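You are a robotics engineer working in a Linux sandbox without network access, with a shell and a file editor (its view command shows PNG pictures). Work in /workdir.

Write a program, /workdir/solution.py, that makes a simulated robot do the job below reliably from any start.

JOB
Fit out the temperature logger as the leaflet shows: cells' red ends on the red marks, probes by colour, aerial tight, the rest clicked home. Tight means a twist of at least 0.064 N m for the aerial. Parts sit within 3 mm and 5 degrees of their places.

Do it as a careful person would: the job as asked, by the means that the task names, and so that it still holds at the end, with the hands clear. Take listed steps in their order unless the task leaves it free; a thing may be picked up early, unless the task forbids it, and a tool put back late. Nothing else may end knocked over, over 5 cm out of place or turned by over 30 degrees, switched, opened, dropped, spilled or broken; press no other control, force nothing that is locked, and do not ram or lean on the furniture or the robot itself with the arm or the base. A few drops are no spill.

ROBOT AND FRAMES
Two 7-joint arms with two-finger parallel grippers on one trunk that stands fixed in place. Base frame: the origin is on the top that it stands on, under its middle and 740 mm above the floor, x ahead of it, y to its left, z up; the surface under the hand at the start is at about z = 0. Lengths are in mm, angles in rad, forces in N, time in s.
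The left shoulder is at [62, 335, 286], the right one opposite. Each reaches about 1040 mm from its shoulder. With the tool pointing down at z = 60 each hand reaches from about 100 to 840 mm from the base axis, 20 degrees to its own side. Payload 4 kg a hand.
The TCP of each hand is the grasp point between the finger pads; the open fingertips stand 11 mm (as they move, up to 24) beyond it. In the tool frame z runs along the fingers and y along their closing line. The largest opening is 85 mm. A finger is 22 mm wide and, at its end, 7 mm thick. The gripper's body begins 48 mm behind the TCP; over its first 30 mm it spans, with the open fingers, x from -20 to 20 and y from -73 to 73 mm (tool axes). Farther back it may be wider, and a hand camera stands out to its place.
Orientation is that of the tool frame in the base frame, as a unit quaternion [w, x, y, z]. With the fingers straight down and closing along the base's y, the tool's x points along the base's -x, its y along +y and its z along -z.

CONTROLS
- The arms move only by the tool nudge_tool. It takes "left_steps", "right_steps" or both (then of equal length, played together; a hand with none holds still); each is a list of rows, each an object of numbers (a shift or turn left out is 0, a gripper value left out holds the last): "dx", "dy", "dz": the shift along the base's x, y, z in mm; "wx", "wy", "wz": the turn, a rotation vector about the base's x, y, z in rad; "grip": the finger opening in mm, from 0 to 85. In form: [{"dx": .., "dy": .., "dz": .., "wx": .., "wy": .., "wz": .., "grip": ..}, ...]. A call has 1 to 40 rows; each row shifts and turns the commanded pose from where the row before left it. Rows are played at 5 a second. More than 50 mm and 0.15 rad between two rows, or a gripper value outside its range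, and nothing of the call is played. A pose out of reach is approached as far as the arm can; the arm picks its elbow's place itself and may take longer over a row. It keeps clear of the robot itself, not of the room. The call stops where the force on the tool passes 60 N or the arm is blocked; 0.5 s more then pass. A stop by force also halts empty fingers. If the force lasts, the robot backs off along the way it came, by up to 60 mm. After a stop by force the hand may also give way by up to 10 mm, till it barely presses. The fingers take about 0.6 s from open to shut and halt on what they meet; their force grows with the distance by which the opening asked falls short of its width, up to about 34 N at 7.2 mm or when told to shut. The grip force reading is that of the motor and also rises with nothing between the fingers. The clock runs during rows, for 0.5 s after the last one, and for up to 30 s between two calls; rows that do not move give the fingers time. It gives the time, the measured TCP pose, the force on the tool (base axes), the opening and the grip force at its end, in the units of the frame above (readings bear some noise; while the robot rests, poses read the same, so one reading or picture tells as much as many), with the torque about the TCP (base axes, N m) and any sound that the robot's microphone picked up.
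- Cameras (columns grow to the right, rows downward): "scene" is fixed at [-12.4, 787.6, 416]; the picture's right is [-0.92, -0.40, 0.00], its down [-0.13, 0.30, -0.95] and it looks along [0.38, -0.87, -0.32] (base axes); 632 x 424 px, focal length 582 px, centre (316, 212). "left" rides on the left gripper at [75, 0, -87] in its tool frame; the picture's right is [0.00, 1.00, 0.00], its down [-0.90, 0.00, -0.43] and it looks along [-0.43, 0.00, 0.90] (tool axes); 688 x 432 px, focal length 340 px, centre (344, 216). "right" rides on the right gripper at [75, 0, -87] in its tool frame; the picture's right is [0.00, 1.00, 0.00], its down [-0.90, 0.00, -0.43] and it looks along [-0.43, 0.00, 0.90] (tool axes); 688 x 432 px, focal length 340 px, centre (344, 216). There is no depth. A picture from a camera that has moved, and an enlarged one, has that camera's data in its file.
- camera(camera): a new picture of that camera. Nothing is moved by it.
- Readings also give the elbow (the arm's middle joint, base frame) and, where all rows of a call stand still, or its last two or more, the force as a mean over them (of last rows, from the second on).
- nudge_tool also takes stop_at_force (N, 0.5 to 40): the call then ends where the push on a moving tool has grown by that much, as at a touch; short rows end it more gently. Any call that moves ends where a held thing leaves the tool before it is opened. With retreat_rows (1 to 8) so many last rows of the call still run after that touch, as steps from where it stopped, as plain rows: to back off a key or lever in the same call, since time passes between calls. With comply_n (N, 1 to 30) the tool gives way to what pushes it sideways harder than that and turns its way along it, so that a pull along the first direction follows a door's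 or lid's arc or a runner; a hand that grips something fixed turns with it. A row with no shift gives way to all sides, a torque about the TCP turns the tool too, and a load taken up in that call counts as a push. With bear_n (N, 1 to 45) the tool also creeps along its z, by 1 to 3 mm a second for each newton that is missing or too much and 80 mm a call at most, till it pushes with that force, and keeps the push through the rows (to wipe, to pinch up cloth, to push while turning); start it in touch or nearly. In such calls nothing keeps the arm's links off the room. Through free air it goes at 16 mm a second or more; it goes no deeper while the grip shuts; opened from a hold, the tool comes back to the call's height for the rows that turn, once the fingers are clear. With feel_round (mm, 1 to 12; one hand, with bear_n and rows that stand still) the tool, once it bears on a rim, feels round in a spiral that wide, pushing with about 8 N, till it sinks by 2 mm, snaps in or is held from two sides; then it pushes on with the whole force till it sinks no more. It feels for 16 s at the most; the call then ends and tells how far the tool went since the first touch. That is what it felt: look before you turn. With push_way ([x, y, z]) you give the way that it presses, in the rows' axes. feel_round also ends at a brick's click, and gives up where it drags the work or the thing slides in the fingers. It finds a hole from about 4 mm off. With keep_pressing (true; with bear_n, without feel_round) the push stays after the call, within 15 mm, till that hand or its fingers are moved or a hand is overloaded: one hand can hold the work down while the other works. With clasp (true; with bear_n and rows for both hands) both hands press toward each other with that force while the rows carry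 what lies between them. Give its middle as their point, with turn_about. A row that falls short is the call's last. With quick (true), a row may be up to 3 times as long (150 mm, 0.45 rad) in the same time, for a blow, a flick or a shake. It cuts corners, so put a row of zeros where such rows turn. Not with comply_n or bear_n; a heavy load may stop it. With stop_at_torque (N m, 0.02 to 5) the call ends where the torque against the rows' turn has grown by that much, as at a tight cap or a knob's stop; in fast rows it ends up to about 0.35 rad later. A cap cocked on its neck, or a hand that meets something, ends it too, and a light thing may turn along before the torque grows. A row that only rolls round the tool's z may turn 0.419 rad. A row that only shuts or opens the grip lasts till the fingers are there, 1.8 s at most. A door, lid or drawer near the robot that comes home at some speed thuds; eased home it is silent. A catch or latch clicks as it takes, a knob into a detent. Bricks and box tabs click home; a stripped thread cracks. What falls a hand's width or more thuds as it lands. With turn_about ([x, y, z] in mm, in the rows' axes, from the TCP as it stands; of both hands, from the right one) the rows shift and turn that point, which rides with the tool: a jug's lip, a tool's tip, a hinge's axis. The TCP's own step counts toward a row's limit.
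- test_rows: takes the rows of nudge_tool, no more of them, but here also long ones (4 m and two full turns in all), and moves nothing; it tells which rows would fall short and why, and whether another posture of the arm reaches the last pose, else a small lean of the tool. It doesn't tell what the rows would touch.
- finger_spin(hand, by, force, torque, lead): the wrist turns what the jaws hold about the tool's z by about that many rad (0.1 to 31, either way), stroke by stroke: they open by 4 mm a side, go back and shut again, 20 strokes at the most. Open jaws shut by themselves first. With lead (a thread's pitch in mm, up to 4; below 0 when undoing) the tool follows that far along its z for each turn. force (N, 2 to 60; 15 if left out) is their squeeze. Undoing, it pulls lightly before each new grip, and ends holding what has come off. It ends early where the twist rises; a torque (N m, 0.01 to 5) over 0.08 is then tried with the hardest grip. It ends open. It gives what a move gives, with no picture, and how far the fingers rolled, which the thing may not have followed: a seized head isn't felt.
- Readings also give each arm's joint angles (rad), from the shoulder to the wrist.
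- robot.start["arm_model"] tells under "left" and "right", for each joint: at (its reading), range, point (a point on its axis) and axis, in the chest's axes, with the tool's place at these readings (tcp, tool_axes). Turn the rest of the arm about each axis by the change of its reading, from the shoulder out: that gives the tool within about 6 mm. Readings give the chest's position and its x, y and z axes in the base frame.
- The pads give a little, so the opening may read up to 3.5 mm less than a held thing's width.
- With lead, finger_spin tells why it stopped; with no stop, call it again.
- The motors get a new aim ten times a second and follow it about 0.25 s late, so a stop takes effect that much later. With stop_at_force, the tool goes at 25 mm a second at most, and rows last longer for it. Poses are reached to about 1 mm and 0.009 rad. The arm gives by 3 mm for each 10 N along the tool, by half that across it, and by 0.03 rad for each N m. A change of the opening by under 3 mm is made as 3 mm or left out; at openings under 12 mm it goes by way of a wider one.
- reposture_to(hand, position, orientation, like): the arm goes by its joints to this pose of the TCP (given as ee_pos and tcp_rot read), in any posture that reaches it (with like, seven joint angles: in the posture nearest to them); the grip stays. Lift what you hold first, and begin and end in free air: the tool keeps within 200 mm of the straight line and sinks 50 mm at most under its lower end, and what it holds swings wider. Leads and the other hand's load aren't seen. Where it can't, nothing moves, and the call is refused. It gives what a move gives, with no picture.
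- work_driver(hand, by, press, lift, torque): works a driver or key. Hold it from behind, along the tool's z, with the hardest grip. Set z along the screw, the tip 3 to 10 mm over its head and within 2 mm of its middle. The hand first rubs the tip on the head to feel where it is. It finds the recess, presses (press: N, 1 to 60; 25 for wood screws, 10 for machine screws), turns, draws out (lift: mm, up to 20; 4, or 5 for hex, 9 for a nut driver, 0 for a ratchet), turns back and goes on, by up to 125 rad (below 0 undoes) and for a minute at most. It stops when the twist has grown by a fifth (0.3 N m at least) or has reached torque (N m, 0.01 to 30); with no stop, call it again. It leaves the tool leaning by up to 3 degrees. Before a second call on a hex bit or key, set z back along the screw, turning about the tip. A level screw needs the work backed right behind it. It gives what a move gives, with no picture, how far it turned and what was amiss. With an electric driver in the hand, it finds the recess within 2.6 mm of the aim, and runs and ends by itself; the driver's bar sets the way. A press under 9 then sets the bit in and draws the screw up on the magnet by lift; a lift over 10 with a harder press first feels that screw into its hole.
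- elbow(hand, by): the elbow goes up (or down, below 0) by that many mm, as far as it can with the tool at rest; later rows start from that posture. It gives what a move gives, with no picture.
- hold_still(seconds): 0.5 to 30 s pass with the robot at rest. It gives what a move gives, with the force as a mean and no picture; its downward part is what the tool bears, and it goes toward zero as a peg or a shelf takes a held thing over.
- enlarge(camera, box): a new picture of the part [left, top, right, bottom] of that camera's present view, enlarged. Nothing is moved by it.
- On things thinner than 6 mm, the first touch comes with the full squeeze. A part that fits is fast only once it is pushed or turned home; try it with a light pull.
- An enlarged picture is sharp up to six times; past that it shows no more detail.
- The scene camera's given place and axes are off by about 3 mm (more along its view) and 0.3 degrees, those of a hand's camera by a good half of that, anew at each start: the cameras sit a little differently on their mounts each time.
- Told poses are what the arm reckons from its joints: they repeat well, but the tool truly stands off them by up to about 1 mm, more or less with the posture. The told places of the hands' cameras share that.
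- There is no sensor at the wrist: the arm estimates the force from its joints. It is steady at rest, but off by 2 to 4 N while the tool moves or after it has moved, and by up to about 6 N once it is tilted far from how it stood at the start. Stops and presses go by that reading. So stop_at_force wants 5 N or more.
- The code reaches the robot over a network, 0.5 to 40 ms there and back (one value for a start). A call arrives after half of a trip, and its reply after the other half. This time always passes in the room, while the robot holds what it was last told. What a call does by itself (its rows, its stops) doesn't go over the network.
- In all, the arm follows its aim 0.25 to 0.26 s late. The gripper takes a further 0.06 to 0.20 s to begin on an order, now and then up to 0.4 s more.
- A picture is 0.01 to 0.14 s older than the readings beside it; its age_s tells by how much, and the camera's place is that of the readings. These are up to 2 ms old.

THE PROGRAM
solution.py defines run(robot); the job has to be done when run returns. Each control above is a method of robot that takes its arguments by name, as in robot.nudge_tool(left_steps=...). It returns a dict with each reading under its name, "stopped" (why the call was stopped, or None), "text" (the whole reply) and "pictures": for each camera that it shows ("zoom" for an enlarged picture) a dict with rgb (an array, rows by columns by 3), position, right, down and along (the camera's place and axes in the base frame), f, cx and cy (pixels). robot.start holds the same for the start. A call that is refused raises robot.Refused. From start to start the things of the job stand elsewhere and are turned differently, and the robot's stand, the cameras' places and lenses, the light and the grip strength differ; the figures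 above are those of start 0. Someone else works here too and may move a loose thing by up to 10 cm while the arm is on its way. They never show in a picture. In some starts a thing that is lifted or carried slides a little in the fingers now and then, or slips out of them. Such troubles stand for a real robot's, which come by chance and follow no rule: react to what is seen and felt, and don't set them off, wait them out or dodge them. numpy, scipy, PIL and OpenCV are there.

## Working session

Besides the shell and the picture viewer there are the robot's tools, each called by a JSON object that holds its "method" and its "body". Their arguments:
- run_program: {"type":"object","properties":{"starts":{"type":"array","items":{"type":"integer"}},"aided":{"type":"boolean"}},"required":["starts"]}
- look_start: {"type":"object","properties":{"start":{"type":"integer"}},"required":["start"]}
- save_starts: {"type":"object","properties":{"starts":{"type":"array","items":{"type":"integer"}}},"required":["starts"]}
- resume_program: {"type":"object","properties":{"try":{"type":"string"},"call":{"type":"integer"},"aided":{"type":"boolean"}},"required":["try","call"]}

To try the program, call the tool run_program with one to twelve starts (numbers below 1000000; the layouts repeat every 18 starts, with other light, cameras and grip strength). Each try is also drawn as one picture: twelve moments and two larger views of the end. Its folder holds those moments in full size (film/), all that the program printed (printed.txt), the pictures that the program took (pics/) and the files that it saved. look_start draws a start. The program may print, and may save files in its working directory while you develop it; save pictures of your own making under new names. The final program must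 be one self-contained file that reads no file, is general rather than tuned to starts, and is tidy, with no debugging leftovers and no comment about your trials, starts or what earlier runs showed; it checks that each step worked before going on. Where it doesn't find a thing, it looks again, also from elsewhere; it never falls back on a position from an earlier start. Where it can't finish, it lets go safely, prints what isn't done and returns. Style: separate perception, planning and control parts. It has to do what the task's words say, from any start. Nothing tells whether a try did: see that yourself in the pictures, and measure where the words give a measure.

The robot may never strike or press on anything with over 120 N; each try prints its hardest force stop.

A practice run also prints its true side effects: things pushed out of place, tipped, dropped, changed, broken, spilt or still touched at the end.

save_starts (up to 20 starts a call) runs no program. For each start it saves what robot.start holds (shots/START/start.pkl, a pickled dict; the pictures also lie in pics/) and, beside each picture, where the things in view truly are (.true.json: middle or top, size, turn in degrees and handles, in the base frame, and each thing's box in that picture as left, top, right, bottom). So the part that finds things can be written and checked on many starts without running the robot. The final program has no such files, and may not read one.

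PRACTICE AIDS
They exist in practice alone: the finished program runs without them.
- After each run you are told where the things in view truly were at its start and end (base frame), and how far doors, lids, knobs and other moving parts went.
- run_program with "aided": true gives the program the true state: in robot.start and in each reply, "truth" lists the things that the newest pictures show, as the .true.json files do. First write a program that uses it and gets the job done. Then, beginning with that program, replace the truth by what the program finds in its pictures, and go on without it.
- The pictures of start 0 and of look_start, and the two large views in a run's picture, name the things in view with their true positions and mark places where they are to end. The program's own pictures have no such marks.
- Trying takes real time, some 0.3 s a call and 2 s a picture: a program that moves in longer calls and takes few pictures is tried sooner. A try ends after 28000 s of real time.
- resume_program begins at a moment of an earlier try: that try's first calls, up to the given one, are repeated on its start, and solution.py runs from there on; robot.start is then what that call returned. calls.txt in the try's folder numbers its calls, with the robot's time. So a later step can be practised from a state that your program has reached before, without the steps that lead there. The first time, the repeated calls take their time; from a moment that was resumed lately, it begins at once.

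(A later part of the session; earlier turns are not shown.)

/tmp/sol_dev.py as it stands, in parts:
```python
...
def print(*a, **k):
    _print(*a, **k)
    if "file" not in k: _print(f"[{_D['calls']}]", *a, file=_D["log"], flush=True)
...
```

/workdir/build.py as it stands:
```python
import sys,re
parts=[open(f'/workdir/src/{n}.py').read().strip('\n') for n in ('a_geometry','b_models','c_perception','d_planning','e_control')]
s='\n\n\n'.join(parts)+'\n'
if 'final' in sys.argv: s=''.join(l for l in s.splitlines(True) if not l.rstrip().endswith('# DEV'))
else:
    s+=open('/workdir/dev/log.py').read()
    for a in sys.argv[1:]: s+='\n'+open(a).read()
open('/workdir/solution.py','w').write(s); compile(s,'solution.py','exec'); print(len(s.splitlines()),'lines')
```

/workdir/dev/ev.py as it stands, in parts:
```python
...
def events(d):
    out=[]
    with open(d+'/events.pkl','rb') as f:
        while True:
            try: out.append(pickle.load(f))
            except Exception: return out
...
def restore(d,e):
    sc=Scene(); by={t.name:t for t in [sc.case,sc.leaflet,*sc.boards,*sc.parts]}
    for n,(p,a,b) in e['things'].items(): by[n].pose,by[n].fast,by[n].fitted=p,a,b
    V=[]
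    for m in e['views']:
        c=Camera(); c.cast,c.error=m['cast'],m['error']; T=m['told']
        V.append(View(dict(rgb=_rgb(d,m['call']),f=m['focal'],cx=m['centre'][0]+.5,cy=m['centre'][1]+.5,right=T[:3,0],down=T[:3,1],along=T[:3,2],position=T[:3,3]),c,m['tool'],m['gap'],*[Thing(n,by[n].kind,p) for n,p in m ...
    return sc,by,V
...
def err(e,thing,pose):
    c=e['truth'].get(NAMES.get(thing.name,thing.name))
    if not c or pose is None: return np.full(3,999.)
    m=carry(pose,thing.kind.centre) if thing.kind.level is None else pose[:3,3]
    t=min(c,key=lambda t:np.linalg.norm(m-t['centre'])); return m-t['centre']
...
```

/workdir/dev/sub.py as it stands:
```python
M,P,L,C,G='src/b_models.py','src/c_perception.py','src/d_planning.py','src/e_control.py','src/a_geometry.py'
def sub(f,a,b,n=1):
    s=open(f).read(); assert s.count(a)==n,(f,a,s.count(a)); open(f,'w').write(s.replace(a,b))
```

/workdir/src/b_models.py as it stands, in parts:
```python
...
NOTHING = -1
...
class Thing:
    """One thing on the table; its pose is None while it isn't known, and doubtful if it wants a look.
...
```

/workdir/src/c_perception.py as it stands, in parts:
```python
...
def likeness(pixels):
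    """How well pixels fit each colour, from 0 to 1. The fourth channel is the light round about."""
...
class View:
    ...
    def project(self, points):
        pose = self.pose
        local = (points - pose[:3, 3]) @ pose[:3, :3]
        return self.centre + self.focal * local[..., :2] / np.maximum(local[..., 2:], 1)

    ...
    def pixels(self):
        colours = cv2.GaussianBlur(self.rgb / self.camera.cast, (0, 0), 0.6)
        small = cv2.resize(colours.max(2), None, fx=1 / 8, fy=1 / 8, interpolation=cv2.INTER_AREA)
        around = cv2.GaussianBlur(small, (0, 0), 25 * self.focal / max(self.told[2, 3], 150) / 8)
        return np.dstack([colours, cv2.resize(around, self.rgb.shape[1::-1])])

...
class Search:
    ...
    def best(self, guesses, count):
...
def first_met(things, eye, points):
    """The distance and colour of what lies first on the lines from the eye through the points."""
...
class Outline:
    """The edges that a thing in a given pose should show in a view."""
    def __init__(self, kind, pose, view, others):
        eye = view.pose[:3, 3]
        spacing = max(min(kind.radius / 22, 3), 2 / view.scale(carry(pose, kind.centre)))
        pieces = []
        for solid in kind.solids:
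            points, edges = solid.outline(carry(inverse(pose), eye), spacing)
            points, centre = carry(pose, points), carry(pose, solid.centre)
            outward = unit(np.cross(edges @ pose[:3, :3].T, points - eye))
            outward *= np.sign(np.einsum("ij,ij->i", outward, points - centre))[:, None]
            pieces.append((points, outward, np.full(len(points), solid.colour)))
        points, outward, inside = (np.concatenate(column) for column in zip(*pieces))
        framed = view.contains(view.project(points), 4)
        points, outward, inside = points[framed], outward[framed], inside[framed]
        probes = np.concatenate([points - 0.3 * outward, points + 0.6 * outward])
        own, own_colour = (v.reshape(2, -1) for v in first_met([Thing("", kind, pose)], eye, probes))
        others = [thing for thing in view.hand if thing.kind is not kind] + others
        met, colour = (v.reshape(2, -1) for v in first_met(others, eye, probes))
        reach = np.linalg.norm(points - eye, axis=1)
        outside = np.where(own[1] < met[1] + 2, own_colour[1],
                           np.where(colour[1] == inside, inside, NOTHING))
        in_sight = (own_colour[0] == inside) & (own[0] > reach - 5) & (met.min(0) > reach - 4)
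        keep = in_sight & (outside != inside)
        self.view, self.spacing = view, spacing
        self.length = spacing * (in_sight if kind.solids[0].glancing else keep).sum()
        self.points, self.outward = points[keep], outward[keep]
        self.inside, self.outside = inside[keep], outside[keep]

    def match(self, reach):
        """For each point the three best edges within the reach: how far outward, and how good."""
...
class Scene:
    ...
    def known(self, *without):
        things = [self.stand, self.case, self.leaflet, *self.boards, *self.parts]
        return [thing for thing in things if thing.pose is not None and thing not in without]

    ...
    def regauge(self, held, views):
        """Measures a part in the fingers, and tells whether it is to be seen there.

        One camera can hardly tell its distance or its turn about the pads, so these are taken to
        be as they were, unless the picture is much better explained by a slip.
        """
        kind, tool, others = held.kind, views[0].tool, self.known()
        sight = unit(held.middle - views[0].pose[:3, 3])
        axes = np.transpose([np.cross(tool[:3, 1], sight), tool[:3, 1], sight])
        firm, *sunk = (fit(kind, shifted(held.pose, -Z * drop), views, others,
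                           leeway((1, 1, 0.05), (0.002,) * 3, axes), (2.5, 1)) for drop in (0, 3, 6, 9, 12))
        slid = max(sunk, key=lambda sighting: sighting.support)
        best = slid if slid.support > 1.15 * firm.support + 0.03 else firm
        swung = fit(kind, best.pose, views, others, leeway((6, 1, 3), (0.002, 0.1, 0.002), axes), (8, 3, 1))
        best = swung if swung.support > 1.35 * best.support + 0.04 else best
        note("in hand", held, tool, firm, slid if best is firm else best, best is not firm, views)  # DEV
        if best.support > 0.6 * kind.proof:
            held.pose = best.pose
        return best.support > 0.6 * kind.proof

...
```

```bash
cd /workdir && cat dev/ev.py; cat > dev/h4.py <<'E'
exec(open('/workdir/dev/ev.py').read())
for d,n in (('032_start127',105),('025_start103',125),('025_start103',118),('031_start121',98)):
    d='/workdir/runs/'+d; E=events(d)
    i=[i for i,e in enumerate(E) if e['what']=='regauge' and e['n']==n][0]; e=E[i]
    sc,by,W=restore(d,E[i+1]); kind=by[e['name']].kind
    v=W[1]; v.hand[1:]=[Thing(e['name'],kind,e['held'])]
    o=Outline(kind,e['held'],v,sc.known(by[e['name']]))
    off,q=o.match(1.5)
    print(d,e['name'],len(o.points),collections.Counter(zip(o.inside.tolist(),o.outside.tolist())))
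    for c in set(o.inside): print(c,q[o.inside==c].max(1).mean())
    uv=v.project(o.points-0.8*o.outward).round().astype(int)[o.inside>1]
    px=v.pixels[uv[:,1],uv[:,0]]
    hsv=cv2.cvtColor(px[None,:,:3].copy(),cv2.COLOR_RGB2HSV)[0]
    print(hsv[::3].T.round(2))
    print(likeness(px[None])[kind.solids[1].colour][0][::3].round(2))
E
python dev/h4.py
```

```text
import sys,glob,pickle,os,re
sys.path.insert(0,'/workdir/dev')
exec(open('/workdir/dev/common.py').read())
def events(d):
    out=[]
    with open(d+'/events.pkl','rb') as f:
        while True:
            try: out.append(pickle.load(f))
            except Exception: return out
def _rgb(d,call):
    return cv2.imread(picfiles(d)[call])[...,::-1].copy()
@functools.cache
def picfiles(d):
    fs=sorted((f for f in glob.glob(f'{d}/pics/*.png') if not os.path.basename(f).startswith('000')),key=lambda f:int(os.path.basename(f).split('_')[0]))
    calls=[int(l.split()[0]) for l in open(d+'/trace.txt') if l.split()[2] in ('camera','enlarge')]
    assert len(fs)>=len(calls),(len(fs),len(calls)); return dict(zip(calls,fs))
def restore(d,e):
    sc=Scene(); by={t.name:t for t in [sc.case,sc.leaflet,*sc.boards,*sc.parts]}
    for n,(p,a,b) in e['things'].items(): by[n].pose,by[n].fast,by[n].fitted=p,a,b
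    V=[]
    for m in e['views']:
        c=Camera(); c.cast,c.error=m['cast'],m['error']; T=m['told']
        V.append(View(dict(rgb=_rgb(d,m['call']),f=m['focal'],cx=m['centre'][0]+.5,cy=m['centre'][1]+.5,right=T[:3,0],down=T[:3,1],along=T[:3,2],position=T[:3,3]),c,m['tool'],m['gap'],*[Thing(n,by[n].kind,p) for n,p in m.get('held',[])]))
    return sc,by,V
NAMES={"first cell": "lithium cell", "second cell": "lithium cell", "cover": "battery cover", "display": "display module", "case": "logger case", "leaflet": "logger leaflet"}
def err(e,thing,pose):
    c=e['truth'].get(NAMES.get(thing.name,thing.name))
    if not c or pose is None: return np.full(3,999.)
    m=carry(pose,thing.kind.centre) if thing.kind.level is None else pose[:3,3]
    t=min(c,key=lambda t:np.linalg.norm(m-t['centre'])); return m-t['centre']
def dirs(pat):
    want=[a for a in sys.argv[1:] if a.isdigit()]
    return [d for d in sorted(glob.glob(f'/workdir/runs/{pat}_start*'),key=lambda d:int(d.split('start')[-1])) if not want or str(int(d.split('start')[-1])%18+18) in want]
/workdir/runs/032_start127 red probe 17 Counter({(6, -1): 11, (0, 6): 6})
0 0.15398054
6 0.21303584
[[271.82  83.87 227.19 235.43]
 [  0.46   0.65   0.56   1.  ]
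 [  2.48   0.22  13.58   0.39]]
[0. 0. 0. 0.]
/workdir/runs/025_start103 red probe 0 Counter()Traceback (most recent call last):
  File "/workdir/dev/h4.py", line 13, in <module>
    hsv=cv2.cvtColor(px[None,:,:3].copy(),cv2.COLOR_RGB2HSV)[0]
        ~~~~~~~~~~~~^^^^^^^^^^^^^^^^^^^^^^^^^^^^^^^^^^^^^^^^
cv2.error: OpenCV(4.12.0) /io/opencv/modules/imgproc/src/color.cpp:199: error: (-215:Assertion failed) !_src.empty() in function 'cvtColor'
```

```bash
cd /workdir && cp -r src src_bak8 && cat > dev/h5.py <<'E'
exec(open('/workdir/dev/ev.py').read())
for d in sorted(glob.glob('/workdir/runs/%s_start*'%os.environ.get('PAT','03*')))[int(sys.argv[1])::2]:
    E=events(d); out=[]
    for i,e in enumerate(E):
        if e['what']!='regauge' or i+1>=len(E) or E[i+1]['name']!='case': continue
        sc,by,W=restore(d,E[i+1]); kind=by[e['name']].kind
        held=Thing(e['name'],kind,e['held'])
        for v in W: v.hand[1:]=[Thing(e['name'],kind,e['held'])]
        def note(tag,held,tool,firm,best,took,views):
            out.append(f"{e['name'][:3]} {firm.support:.2f}/{firm.length/kind.radius:.1f}"+(f" >>{best.support:.2f} {err(e,held,firm.pose).round(1)}>{err(e,held,best.pose).round(1)}" if took else ''))
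        sc.regauge(held,W)
    print(d[-12:],' | '.join(out),flush=True)
E
(python dev/h5.py 0 > /tmp/a0 & python dev/h5.py 1 > /tmp/a1; wait; cat /tmp/a0 /tmp/a1 | sort)
```

```text
031_start119 fir 0.75/9.0 | sec 0.76/6.8 | cov 0.59/5.7 | dis 0.67/17.1 | mem 0.50/6.7 | aer 0.88/2.0 | pur 0.42/4.1 | gre 0.43/4.2 | yel 0.39/4.8 | red 0.44/4.3
031_start121 fir 0.47/8.9 | sec 0.45/6.4 | cov 0.54/5.9 | dis 0.78/15.8 | mem 0.71/5.4 | aer 0.78/2.0 | pur 0.43/5.1 | gre 0.41/5.0 | yel 0.31/3.5 | red 0.22/3.3
031_start123 fir 0.46/6.5 | fir 0.49/6.5 | fir 0.49/6.5 | fir 0.53/6.4 | fir 0.47/6.7 | fir 0.46/6.8 | fir 0.46/6.8 | fir 0.47/6.7 | fir 0.48/6.4 | fir 0.46/6.6 | fir 0.48/6.4 | fir 0.46/6.5 | fir 0.54/6.7 | fir 0.55/6.5 | fir 0.54/6.8 | fir 0.55/6.5 | fir 0.57/6.6 | fir 0.56/6.7 | fir 0.56/6.6 | fir 0.58/6.6 | fir 0.57/6.7 | fir 0.58/6.6 | fir 0.61/6.5
032_start123 fir 0.70/6.3 | sec 0.72/6.4 | cov 0.42/6.1 | dis 0.81/16.8 | mem 0.58/6.6 | aer 0.83/2.0 | pur 0.42/5.4 | gre 0.54/4.0 | yel 0.52/4.6 | red 0.40/3.1
032_start126 fir 0.69/8.9 | sec 0.67/6.5 | cov 0.69/5.9 | dis 0.81/16.4 | mem 0.74/5.0 | aer 0.83/2.2 | pur 0.39/5.2 | gre 0.37/4.5 | yel 0.37/5.2 | red 0.46/5.5
032_start128 fir 0.58/6.6 | sec 0.68/6.5 | cov 0.69/6.1 | dis 0.69/16.2 | mem 0.50/7.0 | aer 0.78/2.4 | pur 0.37/5.2 | gre 0.44/3.9 | yel 0.44/3.4 | red 0.45/3.4Traceback (most recent call last):
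  File "/workdir/dev/h5.py", line 3, in <module>
    E=events(d); out=[]
  File "<string>", line 6, in events
FileNotFoundError: [Errno 2] No such file or directory: '/workdir/runs/030_start114/events.pkl'
```

```bash
cd /workdir && (PAT=03[12] python dev/h5.py 1 > /tmp/a1 & PAT=029 python dev/h5.py 0 > /tmp/a0;  PAT=029 python dev/h5.py 1 >> /tmp/a0; wait; cat /tmp/a0 /tmp/a1 | sort | cut -c1-330); PAT=03[12] python dev/h5.py 0 | cut -c1-330
```

```text
029_start113 fir 0.62/10.0 | sec 0.64/6.6 | cov 0.60/6.7 | dis 0.65/15.7 | mem 0.45/7.0 | aer 0.88/2.0 | pur 0.40/4.5 | gre 0.37/4.6 | yel 0.37/5.1 | red 0.37/3.4
029_start114 fir 0.64/8.9 | sec 0.64/9.8 | cov 0.78/5.6 | dis 0.43/17.0 | mem 0.50/7.1 | aer 0.80/2.0 | aer 0.35/2.3 >>0.53 [-0.4 -0.3  1.4]>[-0.2 -1.2 -2.3] | pur 0.32/4.5 | gre 0.35/5.3 | yel 0.43/4.2 | red 0.42/5.5
029_start115 fir 0.61/6.3 | sec 0.64/9.6 | cov 0.75/5.8 | dis 0.78/16.1 | mem 0.48/7.0 | aer 0.90/2.0 | pur 0.39/5.0 | gre 0.36/5.3 | yel 0.32/4.8 | red 0.37/3.7
029_start116 fir 0.65/6.4 | sec 0.65/6.2 | cov 0.62/5.6 | dis 0.77/16.8 | mem 0.43/5.6 | aer 0.81/2.1 | pur 0.37/5.4 | gre 0.40/5.4 | yel 0.52/5.4 | red 0.51/3.6
029_start117 fir 0.74/8.9 | sec 0.72/6.7 | cov 0.62/6.1 | dis 0.80/16.5 | mem 0.51/7.0 | aer 0.14/2.2 >>0.64 [ 0.7  0.3 24.4]>[0.3 5.3 1.6] | pur 0.37/4.7 | gre 0.51/4.4 | yel 0.40/4.5 | red 0.35/3.0
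029_start118 fir 0.62/6.6 | sec 0.60/6.2 | cov 0.72/6.1 | dis 0.77/15.5 | mem 0.58/7.0 | aer 0.75/2.7 | pur 0.49/4.1 | gre 0.41/4.7 | yel 0.38/5.1 | red 0.45/3.3
031_start120 fir 0.39/10.0 | sec 0.45/6.7 | cov 0.65/5.8 | dis 0.52/16.2 | mem 0.58/8.4 | aer 0.91/2.0 | pur 0.43/5.1 | gre 0.34/4.8 | yel 0.44/5.1 | red 0.39/3.8
031_start122 fir 0.71/8.9 | sec 0.65/6.0 | cov 0.64/5.4 | dis 0.63/17.1 | mem 0.56/5.4 | aer 0.82/2.4 | pur 0.45/4.5 | gre 0.51/3.8 | yel 0.48/4.4 | red 0.50/3.3
031_start124 fir 0.64/8.8 | sec 0.59/6.9 | cov 0.72/5.9 | dis 0.84/16.5 | mem 0.58/7.1 | aer 0.80/2.6 | pur 0.44/4.7 | gre 0.36/5.1 | yel 0.46/4.3 | red 0.50/4.7
032_start125 fir 0.54/8.8 | sec 0.51/9.7 | cov 0.38/5.9 >>0.55 [ 0.2 -2.7 15.2]>[0.6 0.3 2. ] | dis 0.67/16.2 | mem 0.64/5.0 | aer 0.67/2.8 | pur 0.34/4.7 | gre 0.40/4.9 | yel 0.44/4.8 | red 0.39/5.3
032_start127 fir 0.69/8.7 | sec 0.65/9.6 | cov 0.72/5.6 | dis 0.67/16.4 | mem 0.53/7.5 | aer 0.83/2.2 | pur 0.34/4.2 | gre 0.41/4.5 | yel 0.43/4.3 | red 0.11/2.0 >>0.28 [ 0.7 -0.5  1.3]>[ 4.9 -0.6 -4.9] | red 0.45/6.4
032_start129 fir 0.72/9.0 | sec 0.75/9.7 | cov 0.70/6.1 | dis 0.55/16.5 | mem 0.47/7.0 | aer 0.86/2.2 | pur 0.42/4.3 | gre 0.38/5.3 | yel 0.47/4.5 | red 0.40/5.2
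031_start119 fir 0.75/9.0 | sec 0.76/6.8 | cov 0.59/5.7 | dis 0.67/17.1 | mem 0.50/6.7 | aer 0.88/2.0 | pur 0.42/4.1 | gre 0.43/4.2 | yel 0.39/4.8 | red 0.44/4.3
031_start121 fir 0.47/8.9 | sec 0.45/6.4 | cov 0.54/5.9 | dis 0.78/15.8 | mem 0.71/5.4 | aer 0.78/2.0 | pur 0.43/5.1 | gre 0.41/5.0 | yel 0.31/3.5 | red 0.22/3.3
031_start123 fir 0.46/6.5 | fir 0.49/6.5 | fir 0.49/6.5 | fir 0.53/6.4 | fir 0.47/6.7 | fir 0.46/6.8 | fir 0.46/6.8 | fir 0.47/6.7 | fir 0.48/6.4 | fir 0.46/6.6 | fir 0.48/6.4 | fir 0.46/6.5 | fir 0.54/6.7 | fir 0.55/6.5 | fir 0.54/6.8 | fir 0.55/6.5 | fir 0.57/6.6 | fir 0.56/6.7 | fir 0.56/6.6 | fir 0.58/6.6 | fir 0.57/6.7 | fi
032_start123 fir 0.70/6.3 | sec 0.72/6.4 | cov 0.42/6.1 | dis 0.81/16.8 | mem 0.58/6.6 | aer 0.83/2.0 | pur 0.42/5.4 | gre 0.54/4.0 | yel 0.52/4.6 | red 0.40/3.1
032_start126 fir 0.69/8.9 | sec 0.67/6.5 | cov 0.69/5.9 | dis 0.81/16.4 | mem 0.74/5.0 | aer 0.83/2.2 | pur 0.39/5.2 | gre 0.37/4.5 | yel 0.37/5.2 | red 0.46/5.5
032_start128 fir 0.58/6.6 | sec 0.68/6.5 | cov 0.69/6.1 | dis 0.69/16.2 | mem 0.50/7.0 | aer 0.78/2.4 | pur 0.37/5.2 | gre 0.44/3.9 | yel 0.44/3.4 | red 0.45/3.4
```

```bash
cd /workdir && python - <<'E'
exec(open('dev/sub.py').read())
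sub(P,'''        probes = np.concatenate([points - 0.3 * outward, points + 0.6 * outward])
        own, own_colour = (v.reshape(2, -1) for v in first_met([Thing("", kind, pose)], eye, probes))
        others = [thing for thing in view.hand if thing.kind is not kind] + others
        met, colour = (v.reshape(2, -1) for v in first_met(others, eye, probes))
        reach = np.linalg.norm(points - eye, axis=1)
        outside = np.where(own[1] < met[1] + 2, own_colour[1],
                           np.where(colour[1] == inside, inside, NOTHING))
''','''
        def either_side(things, inset):
            both = np.concatenate([points - inset * outward, points + 0.6 * outward])
            return (values.reshape(2, -1) for values in first_met(things, eye, both))

        in_hand = [thing for thing in view.hand if thing.kind is not kind]
        own, own_colour = either_side([Thing("", kind, pose)], 0.3)
        met, behind = either_side(in_hand + others, 1.0)
        reach = np.linalg.norm(points - eye, axis=1)
        outside = np.where(own[1] < met[1] + 2, own_colour[1],
                           np.where((behind == inside).any(0), inside, NOTHING))
''')
E
cat dev/common.py | head -20; python build.py; (PAT=03[12] python dev/h5.py 1 > /tmp/a1 & PAT=029 python dev/h5.py 0 > /tmp/a0;  PAT=029 python dev/h5.py 1 >> /tmp/a0; wait; cat /tmp/a0 /tmp/a1 | sort | cut -c1-330)
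```

```text
import sys,time; sys.path.insert(0,'dev')
from data import *
def note(*a): pass
for f in ('src/a_geometry.py','src/b_models.py','src/c_perception.py','src/d_planning.py','dev/am.py'): exec(compile(open(f).read(),f,'exec'))
np.set_printoptions(precision=2,suppress=True,linewidth=170)
def views_of(data):
    cams={'left':Camera(),'right':Camera()}; V=[]
    for p in data:
        v=View(p,cams[p['hand']],p['tool'],p['gap']); v.tag=p['tag']; v.hand=p['hand']; V.append(v)
    for h,c in cams.items(): c.balance([v for v in V if v.hand==h and v.tag=='survey'])
    return V,cams
def draw(view,things,others=(),gamma=0.7,k=1):
    im=(255*(view.rgb/255.)**gamma).astype(np.uint8); im=cv2.resize(im,None,fx=k,fy=k)
    for t in things:
        if t.pose is None: continue
        o=Outline(t.kind,t.pose,view,[x for x in others if x is not t and x.pose is not None]); off,q=best_match(o,1.5)
        for uv,a,b in zip(view.project(o.points),off,q):
            c=(0,255,0) if b>0.25 and abs(a)<0.6 else (255,255,0) if b>0.1 and abs(a)<1 else (255,0,255)
            cv2.circle(im,tuple((((uv+0.5)*k-0.5)*16).round().astype(int)),16,c,-1,cv2.LINE_AA,4)
    return im
2381 lines
029_start113 fir 0.61/9.3 | sec 0.63/6.4 | cov 0.60/6.7 | dis 0.65/15.7 | mem 0.45/7.0 | aer 0.88/2.0 | pur 0.40/4.5 | gre 0.34/4.0 | yel 0.33/4.2 | red 0.37/3.4
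029_start114 fir 0.64/8.7 | sec 0.64/9.8 | cov 0.78/5.6 | dis 0.43/16.9 | mem 0.50/7.1 | aer 0.80/2.0 | aer 0.35/2.3 >>0.53 [-0.4 -0.3  1.4]>[-0.2 -1.2 -2.3] | pur 0.32/4.5 | gre 0.26/2.8 | yel 0.43/4.2 | red 0.42/5.5
029_start115 fir 0.60/6.1 | sec 0.64/9.6 | cov 0.75/5.8 | dis 0.78/16.1 | mem 0.48/7.0 | aer 0.90/2.0 | pur 0.39/5.0 | gre 0.36/5.3 | yel 0.32/4.8 | red 0.37/3.6
029_start116 fir 0.64/6.1 | sec 0.65/6.1 | cov 0.62/5.6 | dis 0.77/16.8 | mem 0.43/5.6 | aer 0.81/2.1 | pur 0.37/5.4 | gre 0.40/5.4 | yel 0.52/5.4 | red 0.51/3.5
029_start117 fir 0.74/8.6 | sec 0.72/6.7 | cov 0.62/6.1 | dis 0.80/16.3 | mem 0.51/7.0 | aer 0.14/2.2 >>0.64 [ 0.7  0.3 24.4]>[0.3 5.3 1.6] | pur 0.37/4.7 | gre 0.51/4.4 | yel 0.32/2.9 | red 0.35/3.0
029_start118 fir 0.62/6.5 | sec 0.60/6.2 | cov 0.72/6.1 | dis 0.77/15.5 | mem 0.58/7.0 | aer 0.75/2.7 | pur 0.49/4.1 | gre 0.41/4.7 | yel 0.38/5.1 | red 0.45/3.3
031_start120 fir 0.39/9.6 | sec 0.46/6.5 | cov 0.65/5.8 | dis 0.52/16.2 | mem 0.58/8.4 | aer 0.91/2.0 | pur 0.43/5.1 | gre 0.34/4.8 | yel 0.44/5.1 | red 0.40/3.5
031_start122 fir 0.71/8.6 | sec 0.65/6.0 | cov 0.64/5.4 | dis 0.63/17.1 | mem 0.56/5.4 | aer 0.82/2.4 | pur 0.45/4.5 | gre 0.51/3.8 | yel 0.39/2.9 | red 0.50/3.3
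031_start124 fir 0.64/8.7 | sec 0.59/6.7 | cov 0.72/5.9 | dis 0.84/16.4 | mem 0.58/7.1 | aer 0.80/2.6 | pur 0.44/4.7 | gre 0.36/5.1 | yel 0.46/4.3 | red 0.50/4.7
032_start125 fir 0.54/8.7 | sec 0.51/9.7 | cov 0.38/5.9 >>0.55 [ 0.2 -2.7 15.2]>[0.6 0.3 2. ] | dis 0.67/16.2 | mem 0.64/5.0 | aer 0.67/2.8 | pur 0.34/4.7 | gre 0.40/4.9 | yel 0.44/4.8 | red 0.39/5.3
032_start127 fir 0.69/8.5 | sec 0.65/9.6 | cov 0.72/5.6 | dis 0.67/16.4 | mem 0.53/7.5 | aer 0.83/2.2 | pur 0.34/4.2 | gre 0.41/4.5 | yel 0.43/4.3 | red 0.06/1.4 >>0.22 [-0.   0.1  1.5]>[  2.8  -1.7 -11.2] | red 0.45/6.4
032_start129 fir 0.73/8.7 | sec 0.75/9.7 | cov 0.70/6.1 | dis 0.55/16.5 | mem 0.47/7.0 | aer 0.86/2.2 | pur 0.42/4.3 | gre 0.38/5.3 | yel 0.47/4.5 | red 0.40/5.2
```

```bash
cd /workdir && cp src_bak8/c_perception.py src/c_perception.py && python - <<'E'
exec(open('dev/sub.py').read())
sub(P,'''        best = slid if slid.support > 1.15 * firm.support + 0.03 else firm
''','''        best = slid if slid.support > max(1.15 * firm.support + 0.03, 0.9 * kind.proof) else firm
''')
sub(P,'''        best = swung if swung.support > 1.35 * best.support + 0.04 else best
''','''        best = swung if swung.support > max(1.35 * best.support + 0.04, kind.proof) else best
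''')
E
python build.py; PAT=032 python dev/h5.py 1 | cut -c1-330; cat dev/drop.py
```

```text
2377 lines
032_start125 fir 0.54/8.8 | sec 0.51/9.7 | cov 0.38/5.9 >>0.55 [ 0.2 -2.7 15.2]>[0.6 0.3 2. ] | dis 0.67/16.2 | mem 0.64/5.0 | aer 0.67/2.8 | pur 0.34/4.7 | gre 0.40/4.9 | yel 0.44/4.8 | red 0.39/5.3
032_start127 fir 0.69/8.7 | sec 0.65/9.6 | cov 0.72/5.6 | dis 0.67/16.4 | mem 0.53/7.5 | aer 0.83/2.2 | pur 0.34/4.2 | gre 0.41/4.5 | yel 0.43/4.3 | red 0.11/2.0 | red 0.45/6.4
032_start129 fir 0.72/9.0 | sec 0.75/9.7 | cov 0.70/6.1 | dis 0.55/16.5 | mem 0.47/7.0 | aer 0.86/2.2 | pur 0.42/4.3 | gre 0.38/5.3 | yel 0.47/4.5 | red 0.40/5.2
# ---- practice only: lets parts go at random moments of the carry
_DROP = dict(plan=None, seen=0, last=None)
_play = Arm.play
def _dplay(self, rows, **options):
    D = _DROP
    if D["plan"] is None:
        D["rng"] = rng = np.random.default_rng(int(self.first_view.rgb.sum()))
        names = ["cover", rng.choice(["second cell", "display", "memory stick"]), *rng.choice(["aerial", "aerial", "purple probe", "green probe", "yellow probe", "red probe"], 2, replace=False)]
        D["plan"] = {str(n): "across" for n in names}
    if self.load and not options and self.load.part.name in D["plan"]:
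        name = self.load.part.name; when = D["plan"][name]
        tot = np.array([[r.get(k, 0) for k in ("dx", "dy", "dz")] for r in rows]).sum(0)
        if when == "lift" and abs(tot[2] - 22) < 0.1 or when == "across" and math.hypot(*tot[:2]) > 80:
            k = int(D["rng"].integers(0, min(38, len(rows)) - 5)) if when == "across" else 1
            rows = [dict(r) for r in rows]
            rows[k]["grip"] = float(self.load.width + 5); rows[k + 4]["grip"] = 0.0
            del D["plan"][name]
            if D["rng"].random() < 0.4: D["last"] = name
            note("DROP", name, when, k, len(rows), self.pose[:3, 3], tot)
            try:
                return _play(self, rows, **options)
            finally:
                _call(self.link, name)
    return _play(self, rows, **options)
def _call(link, name):
    for k in range(2):
        r = link.robot.camera(camera="scene"); heard("camera", {"camera": "scene"}, r)
        note("LIES", name, [(t["centre"], t.get("tilt")) for t in r["truth"] if t["name"] == _NAMES.get(name, name)], link.readings["left_ee_pos"], link.readings["right_ee_pos"])
        if k == 0: r = link.robot.hold_still(seconds=4); heard("hold_still", {}, r)
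Arm.play = _dplay
_next_move = next_move
def next_move(planners, relief, part, seat):
    if _DROP["last"] == part.name:
        _DROP["last"] = None
        if best_shove(planners, relief, part.kind, part.pose): return None
    return _next_move(planners, relief, part, seat)
```

```bash
cd /workdir && python build.py dev/drop.py
```

```text
2414 lines
```

{"method": "run_program", "body": {"starts": [130,131,132,133], "aided": true}}

```text
start 130: the program ran to its end; ended at 2744 s after 1542 calls; force stops 0; side effects: none; picture: runs/033_start130/film.png
truly, at the start (base frame, mm): logger case middle [307.0, -5.0, 29.0], turned -151.0 degrees; lithium cell middle [334.0, 390.0, 13.0], turned -5.0 degrees; lithium cell middle [334.0, 296.0, 23.0], turned -11.0 degrees; battery cover middle [418.0, 302.0, 28.0], turned 90.0 degrees; display module middle [354.0, -155.0, 17.0], turned 175.0 degrees; memory stick middle [280.0, -164.0, 6.0], turned -33.0 degrees; aerial middle [367.0, -322.0, 53.0], turned -95.0 degrees; red probe middle [426.0, -257.0, 55.0], turned -95.0 degrees; yellow probe middle [420.0, -333.0, 55.0], turned -95.0 degrees; green probe middle [430.0, -220.0, 55.0], turned -95.0 degrees; purple probe middle [423.0, -295.0, 55.0], turned -95.0 degrees; logger leaflet middle [595.0, 3.0, 133.0], turned -85.0 degrees; probe board middle [367.0, -271.0, 13.0], turned -95.0 degrees
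truly, at the end (base frame, mm): logger case middle [307.0, -5.0, 29.0], turned -151.0 degrees; battery cover middle [283.0, 38.0, 52.0], turned 29.0 degrees; display module middle [353.0, 24.0, 40.0], turned -151.0 degrees; memory stick middle [279.0, -17.0, 48.0], turned -151.0 degrees; aerial middle [254.0, -82.0, 82.0], turned -132.0 degrees; red probe middle [401.0, -1.0, 65.0], turned 11.0 degrees; yellow probe middle [367.0, -20.0, 65.0], turned -100.0 degrees; green probe middle [334.0, -38.0, 65.0], turned -123.0 degrees; purple probe middle [301.0, -56.0, 65.0], turned -100.0 degrees; battery board middle [359.0, 288.0, 7.0], turned -93.0 degrees
Setback: the first cell slipped out of the fingers.
[160 234s] no way right False [176.8 267.2  63.2]r[  59.3 -169.9    0. ] [-0.168, 0.01, 0.485, 1.614, -0.012, 1.52, -0.916] 
[162 238s] no way right False [176.8 267.2  63.2]r[  59.3 -169.9    0. ] [0.3, 0.084, 0.079, 1.538, -0.003, 1.524, -1.794] 
[164 254s] no way right False [176.8 267.2  63.2]r[  59.3 -169.9    0. ] [0.974, 0.75, -0.073, 0.515, 0.056, 1.878, 2.801] 
Setback: the right arm has no way to its goal.
[181 290s] no way right False [177.  267.9  63.2]r[170.   59.2  -0. ] [0.229, -0.002, 0.874, 1.627, 0.003, 1.517, -0.925] 
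[183 294s] no way right False [177.  267.9  63.2]r[170.   59.2  -0. ] [0.283, 0.082, 0.056, 1.538, 0.0, 1.522, -1.801] 
[185 300s] no way right False [177.  267.9  63.2]r[170.   59.2  -0. ] [0.986, 0.752, -0.019, 0.51, 0.014, 1.881, -0.326] 
Setback: the right arm has no way to its goal.
Setback: the first cell slipped out of the fingers.
Setback: the second cell slipped out of the fingers.
Setback: the cover slipped out of the fingers.
Setback: the cover could not be brought into its seat.
Setback: the cover could not be brought into its seat.
Setback: the cover could not be brought into its seat.
Setback: the cover could not be brought into its seat.
Setback: the aerial slipped out of the fingers.
Setback: the red probe slipped out of the fingers.
All parts are fitted.

start 131: the program ran to its end; ended at 1538 s after 961 calls; force stops 0; side effects: none; picture: runs/033_start131/film.png
truly, at the start (base frame, mm): logger case middle [302.0, 64.0, 29.0], turned 96.0 degrees; lithium cell middle [269.0, 347.0, 23.0], turned 21.0 degrees; lithium cell middle [312.0, 244.0, 23.0], turned 159.0 degrees; battery cover middle [367.0, 317.0, 28.0], turned 94.0 degrees; display module middle [225.0, -187.0, 22.0], turned -84.0 degrees; memory stick middle [316.0, -219.0, 16.0], turned 57.0 degrees; aerial middle [303.0, -262.0, 53.0], turned -87.0 degrees; red probe middle [353.0, -190.0, 55.0], turned -87.0 degrees; yellow probe middle [358.0, -266.0, 55.0], turned -87.0 degrees; green probe middle [351.0, -152.0, 55.0], turned -87.0 degrees; purple probe middle [356.0, -228.0, 55.0], turned -87.0 degrees; logger leaflet middle [524.0, -25.0, 133.0], turned -87.0 degrees; probe board middle [297.0, -212.0, 13.0], turned -87.0 degrees
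truly, at the end (base frame, mm): logger case middle [302.0, 64.0, 29.0], turned 96.0 degrees; battery cover middle [350.0, 69.0, 52.0], turned -84.0 degrees; display module middle [311.0, 9.0, 40.0], turned 96.0 degrees; memory stick middle [302.0, 94.0, 48.0], turned 96.0 degrees; aerial middle [251.0, 143.0, 82.0], turned -89.0 degrees; red probe middle [269.0, -24.0, 65.0], turned 29.0 degrees; yellow probe middle [265.0, 14.0, 65.0], turned -94.0 degrees; green probe middle [261.0, 51.0, 65.0], turned -75.0 degrees; purple probe middle [257.0, 89.0, 65.0], turned -84.0 degrees; battery board middle [314.0, 327.0, 7.0], turned -69.0 degrees
Setback: the first cell slipped out of the fingers.
Setback: the cover slipped out of the fingers.
Setback: the cover is no longer where it was.
Setback: the cover is no longer where it was.
Setback: the display slipped out of the fingers.
Setback: the green probe slipped out of the fingers.
Setback: the red probe slipped out of the fingers.
All parts are fitted.

start 132: the program ran to its end; ended at 1047 s after 591 calls; force stops 0; side effects: none; picture: runs/033_start132/film.png
truly, at the start (base frame, mm): logger case middle [366.0, 88.0, 29.0], turned -72.0 degrees; lithium cell middle [323.0, 399.0, 23.0], turned -2.0 degrees; lithium cell middle [281.0, 319.0, 23.0], turned -65.0 degrees; battery cover middle [456.0, 417.0, 21.0], turned 124.0 degrees; display module middle [355.0, -109.0, 22.0], turned -114.0 degrees; memory stick middle [259.0, -106.0, 6.0], turned 159.0 degrees; aerial middle [349.0, -208.0, 53.0], turned -98.0 degrees; red probe middle [413.0, -147.0, 55.0], turned -98.0 degrees; yellow probe middle [402.0, -223.0, 55.0], turned -98.0 degrees; green probe middle [418.0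, -110.0, 55.0], turned -98.0 degrees; purple probe middle [407.0, -185.0, 55.0], turned -98.0 degrees; logger leaflet middle [586.0, 80.0, 133.0], turned -90.0 degrees; probe board middle [353.0, -158.0, 13.0], turned -98.0 degrees; battery board middle [357.0, 362.0, 7.0], turned -92.0 degrees
truly, at the end (base frame, mm): 
Setback: the second cell slipped out of the fingers.
Setback: the cover slipped out of the fingers.
[375 614s] no way right False [100.3 101.1 154.3]r[ 48.7 116.  -26. ] [0.346, 0.482, -0.88, 1.676, 0.398, 1.178, 0.764] 
[439 734s] no way right False [ 99.9 102.  154.3]r[ 48.8 116.  -26.1] [0.869, 0.344, -0.099, 1.693, 0.04, 1.11, 1.114] 
[499 851s] no way right False [100.1 100.4 154.2]r[ 48.3 116.1 -25.8] [0.855, 0.342, -0.113, 1.695, 0.04, 1.108, 1.121] 
[562 976s] no way right False [100.6  99.6 154.1]r[ 48.2 116.2 -25.8] [0.845, 0.346, -0.129, 1.689, 0.054, 1.114, 1.103] 
Not fitted: cover, display, memory stick, aerial, purple probe, green probe, yellow probe, red probe.

start 133: the program ran to its end; ended at 1311 s after 832 calls; force stops 0; side effects: none; picture: runs/033_start133/film.png
truly, at the start (base frame, mm): logger case middle [336.0, -34.0, 29.0], turned 58.0 degrees; lithium cell middle [342.0, 395.0, 13.0], turned -177.0 degrees; lithium cell middle [302.0, 180.0, 23.0], turned -90.0 degrees; battery cover middle [453.0, 272.0, 21.0], turned -75.0 degrees; display module middle [363.0, -310.0, 22.0], turned -110.0 degrees; memory stick middle [348.0, -229.0, 13.0], turned -155.0 degrees; aerial middle [365.0, -376.0, 53.0], turned -87.0 degrees; red probe middle [415.0, -304.0, 55.0], turned -87.0 degrees; yellow probe middle [419.0, -380.0, 55.0], turned -87.0 degrees; green probe middle [413.0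, -266.0, 55.0], turned -87.0 degrees; purple probe middle [417.0, -342.0, 55.0], turned -87.0 degrees; probe board middle [358.0, -326.0, 13.0], turned -87.0 degrees; logger leaflet middle [588.0, -46.0, 133.0], turned -89.0 degrees; battery board middle [364.0, 203.0, 7.0], turned -89.0 degrees
truly, at the end (base frame, mm): logger case middle [336.0, -34.0, 29.0], turned 58.0 degrees; battery cover middle [377.0, -60.0, 52.0], turned -122.0 degrees; display module middle [310.0, -82.0, 40.0], turned 58.0 degrees; memory stick middle [354.0, -11.0, 48.0], turned 60.0 degrees; aerial middle [344.0, 59.0, 82.0], turned -85.0 degrees; red probe middle [256.0, -84.0, 65.0], turned -94.0 degrees; yellow probe middle [276.0, -51.0, 65.0], turned 9.0 degrees; green probe middle [296.0, -19.0, 65.0], turned -93.0 degrees; purple probe middle [316.0, 13.0, 65.0], turned -113.0 degrees; probe board middle [358.0, -326.0, 13.0], turned -87.0 degrees
Setback: the second cell slipped out of the fingers.
Setback: the cover slipped out of the fingers.
Setback: the purple probe slipped out of the fingers.
Setback: the yellow probe slipped out of the fingers.
All parts are fitted.
```

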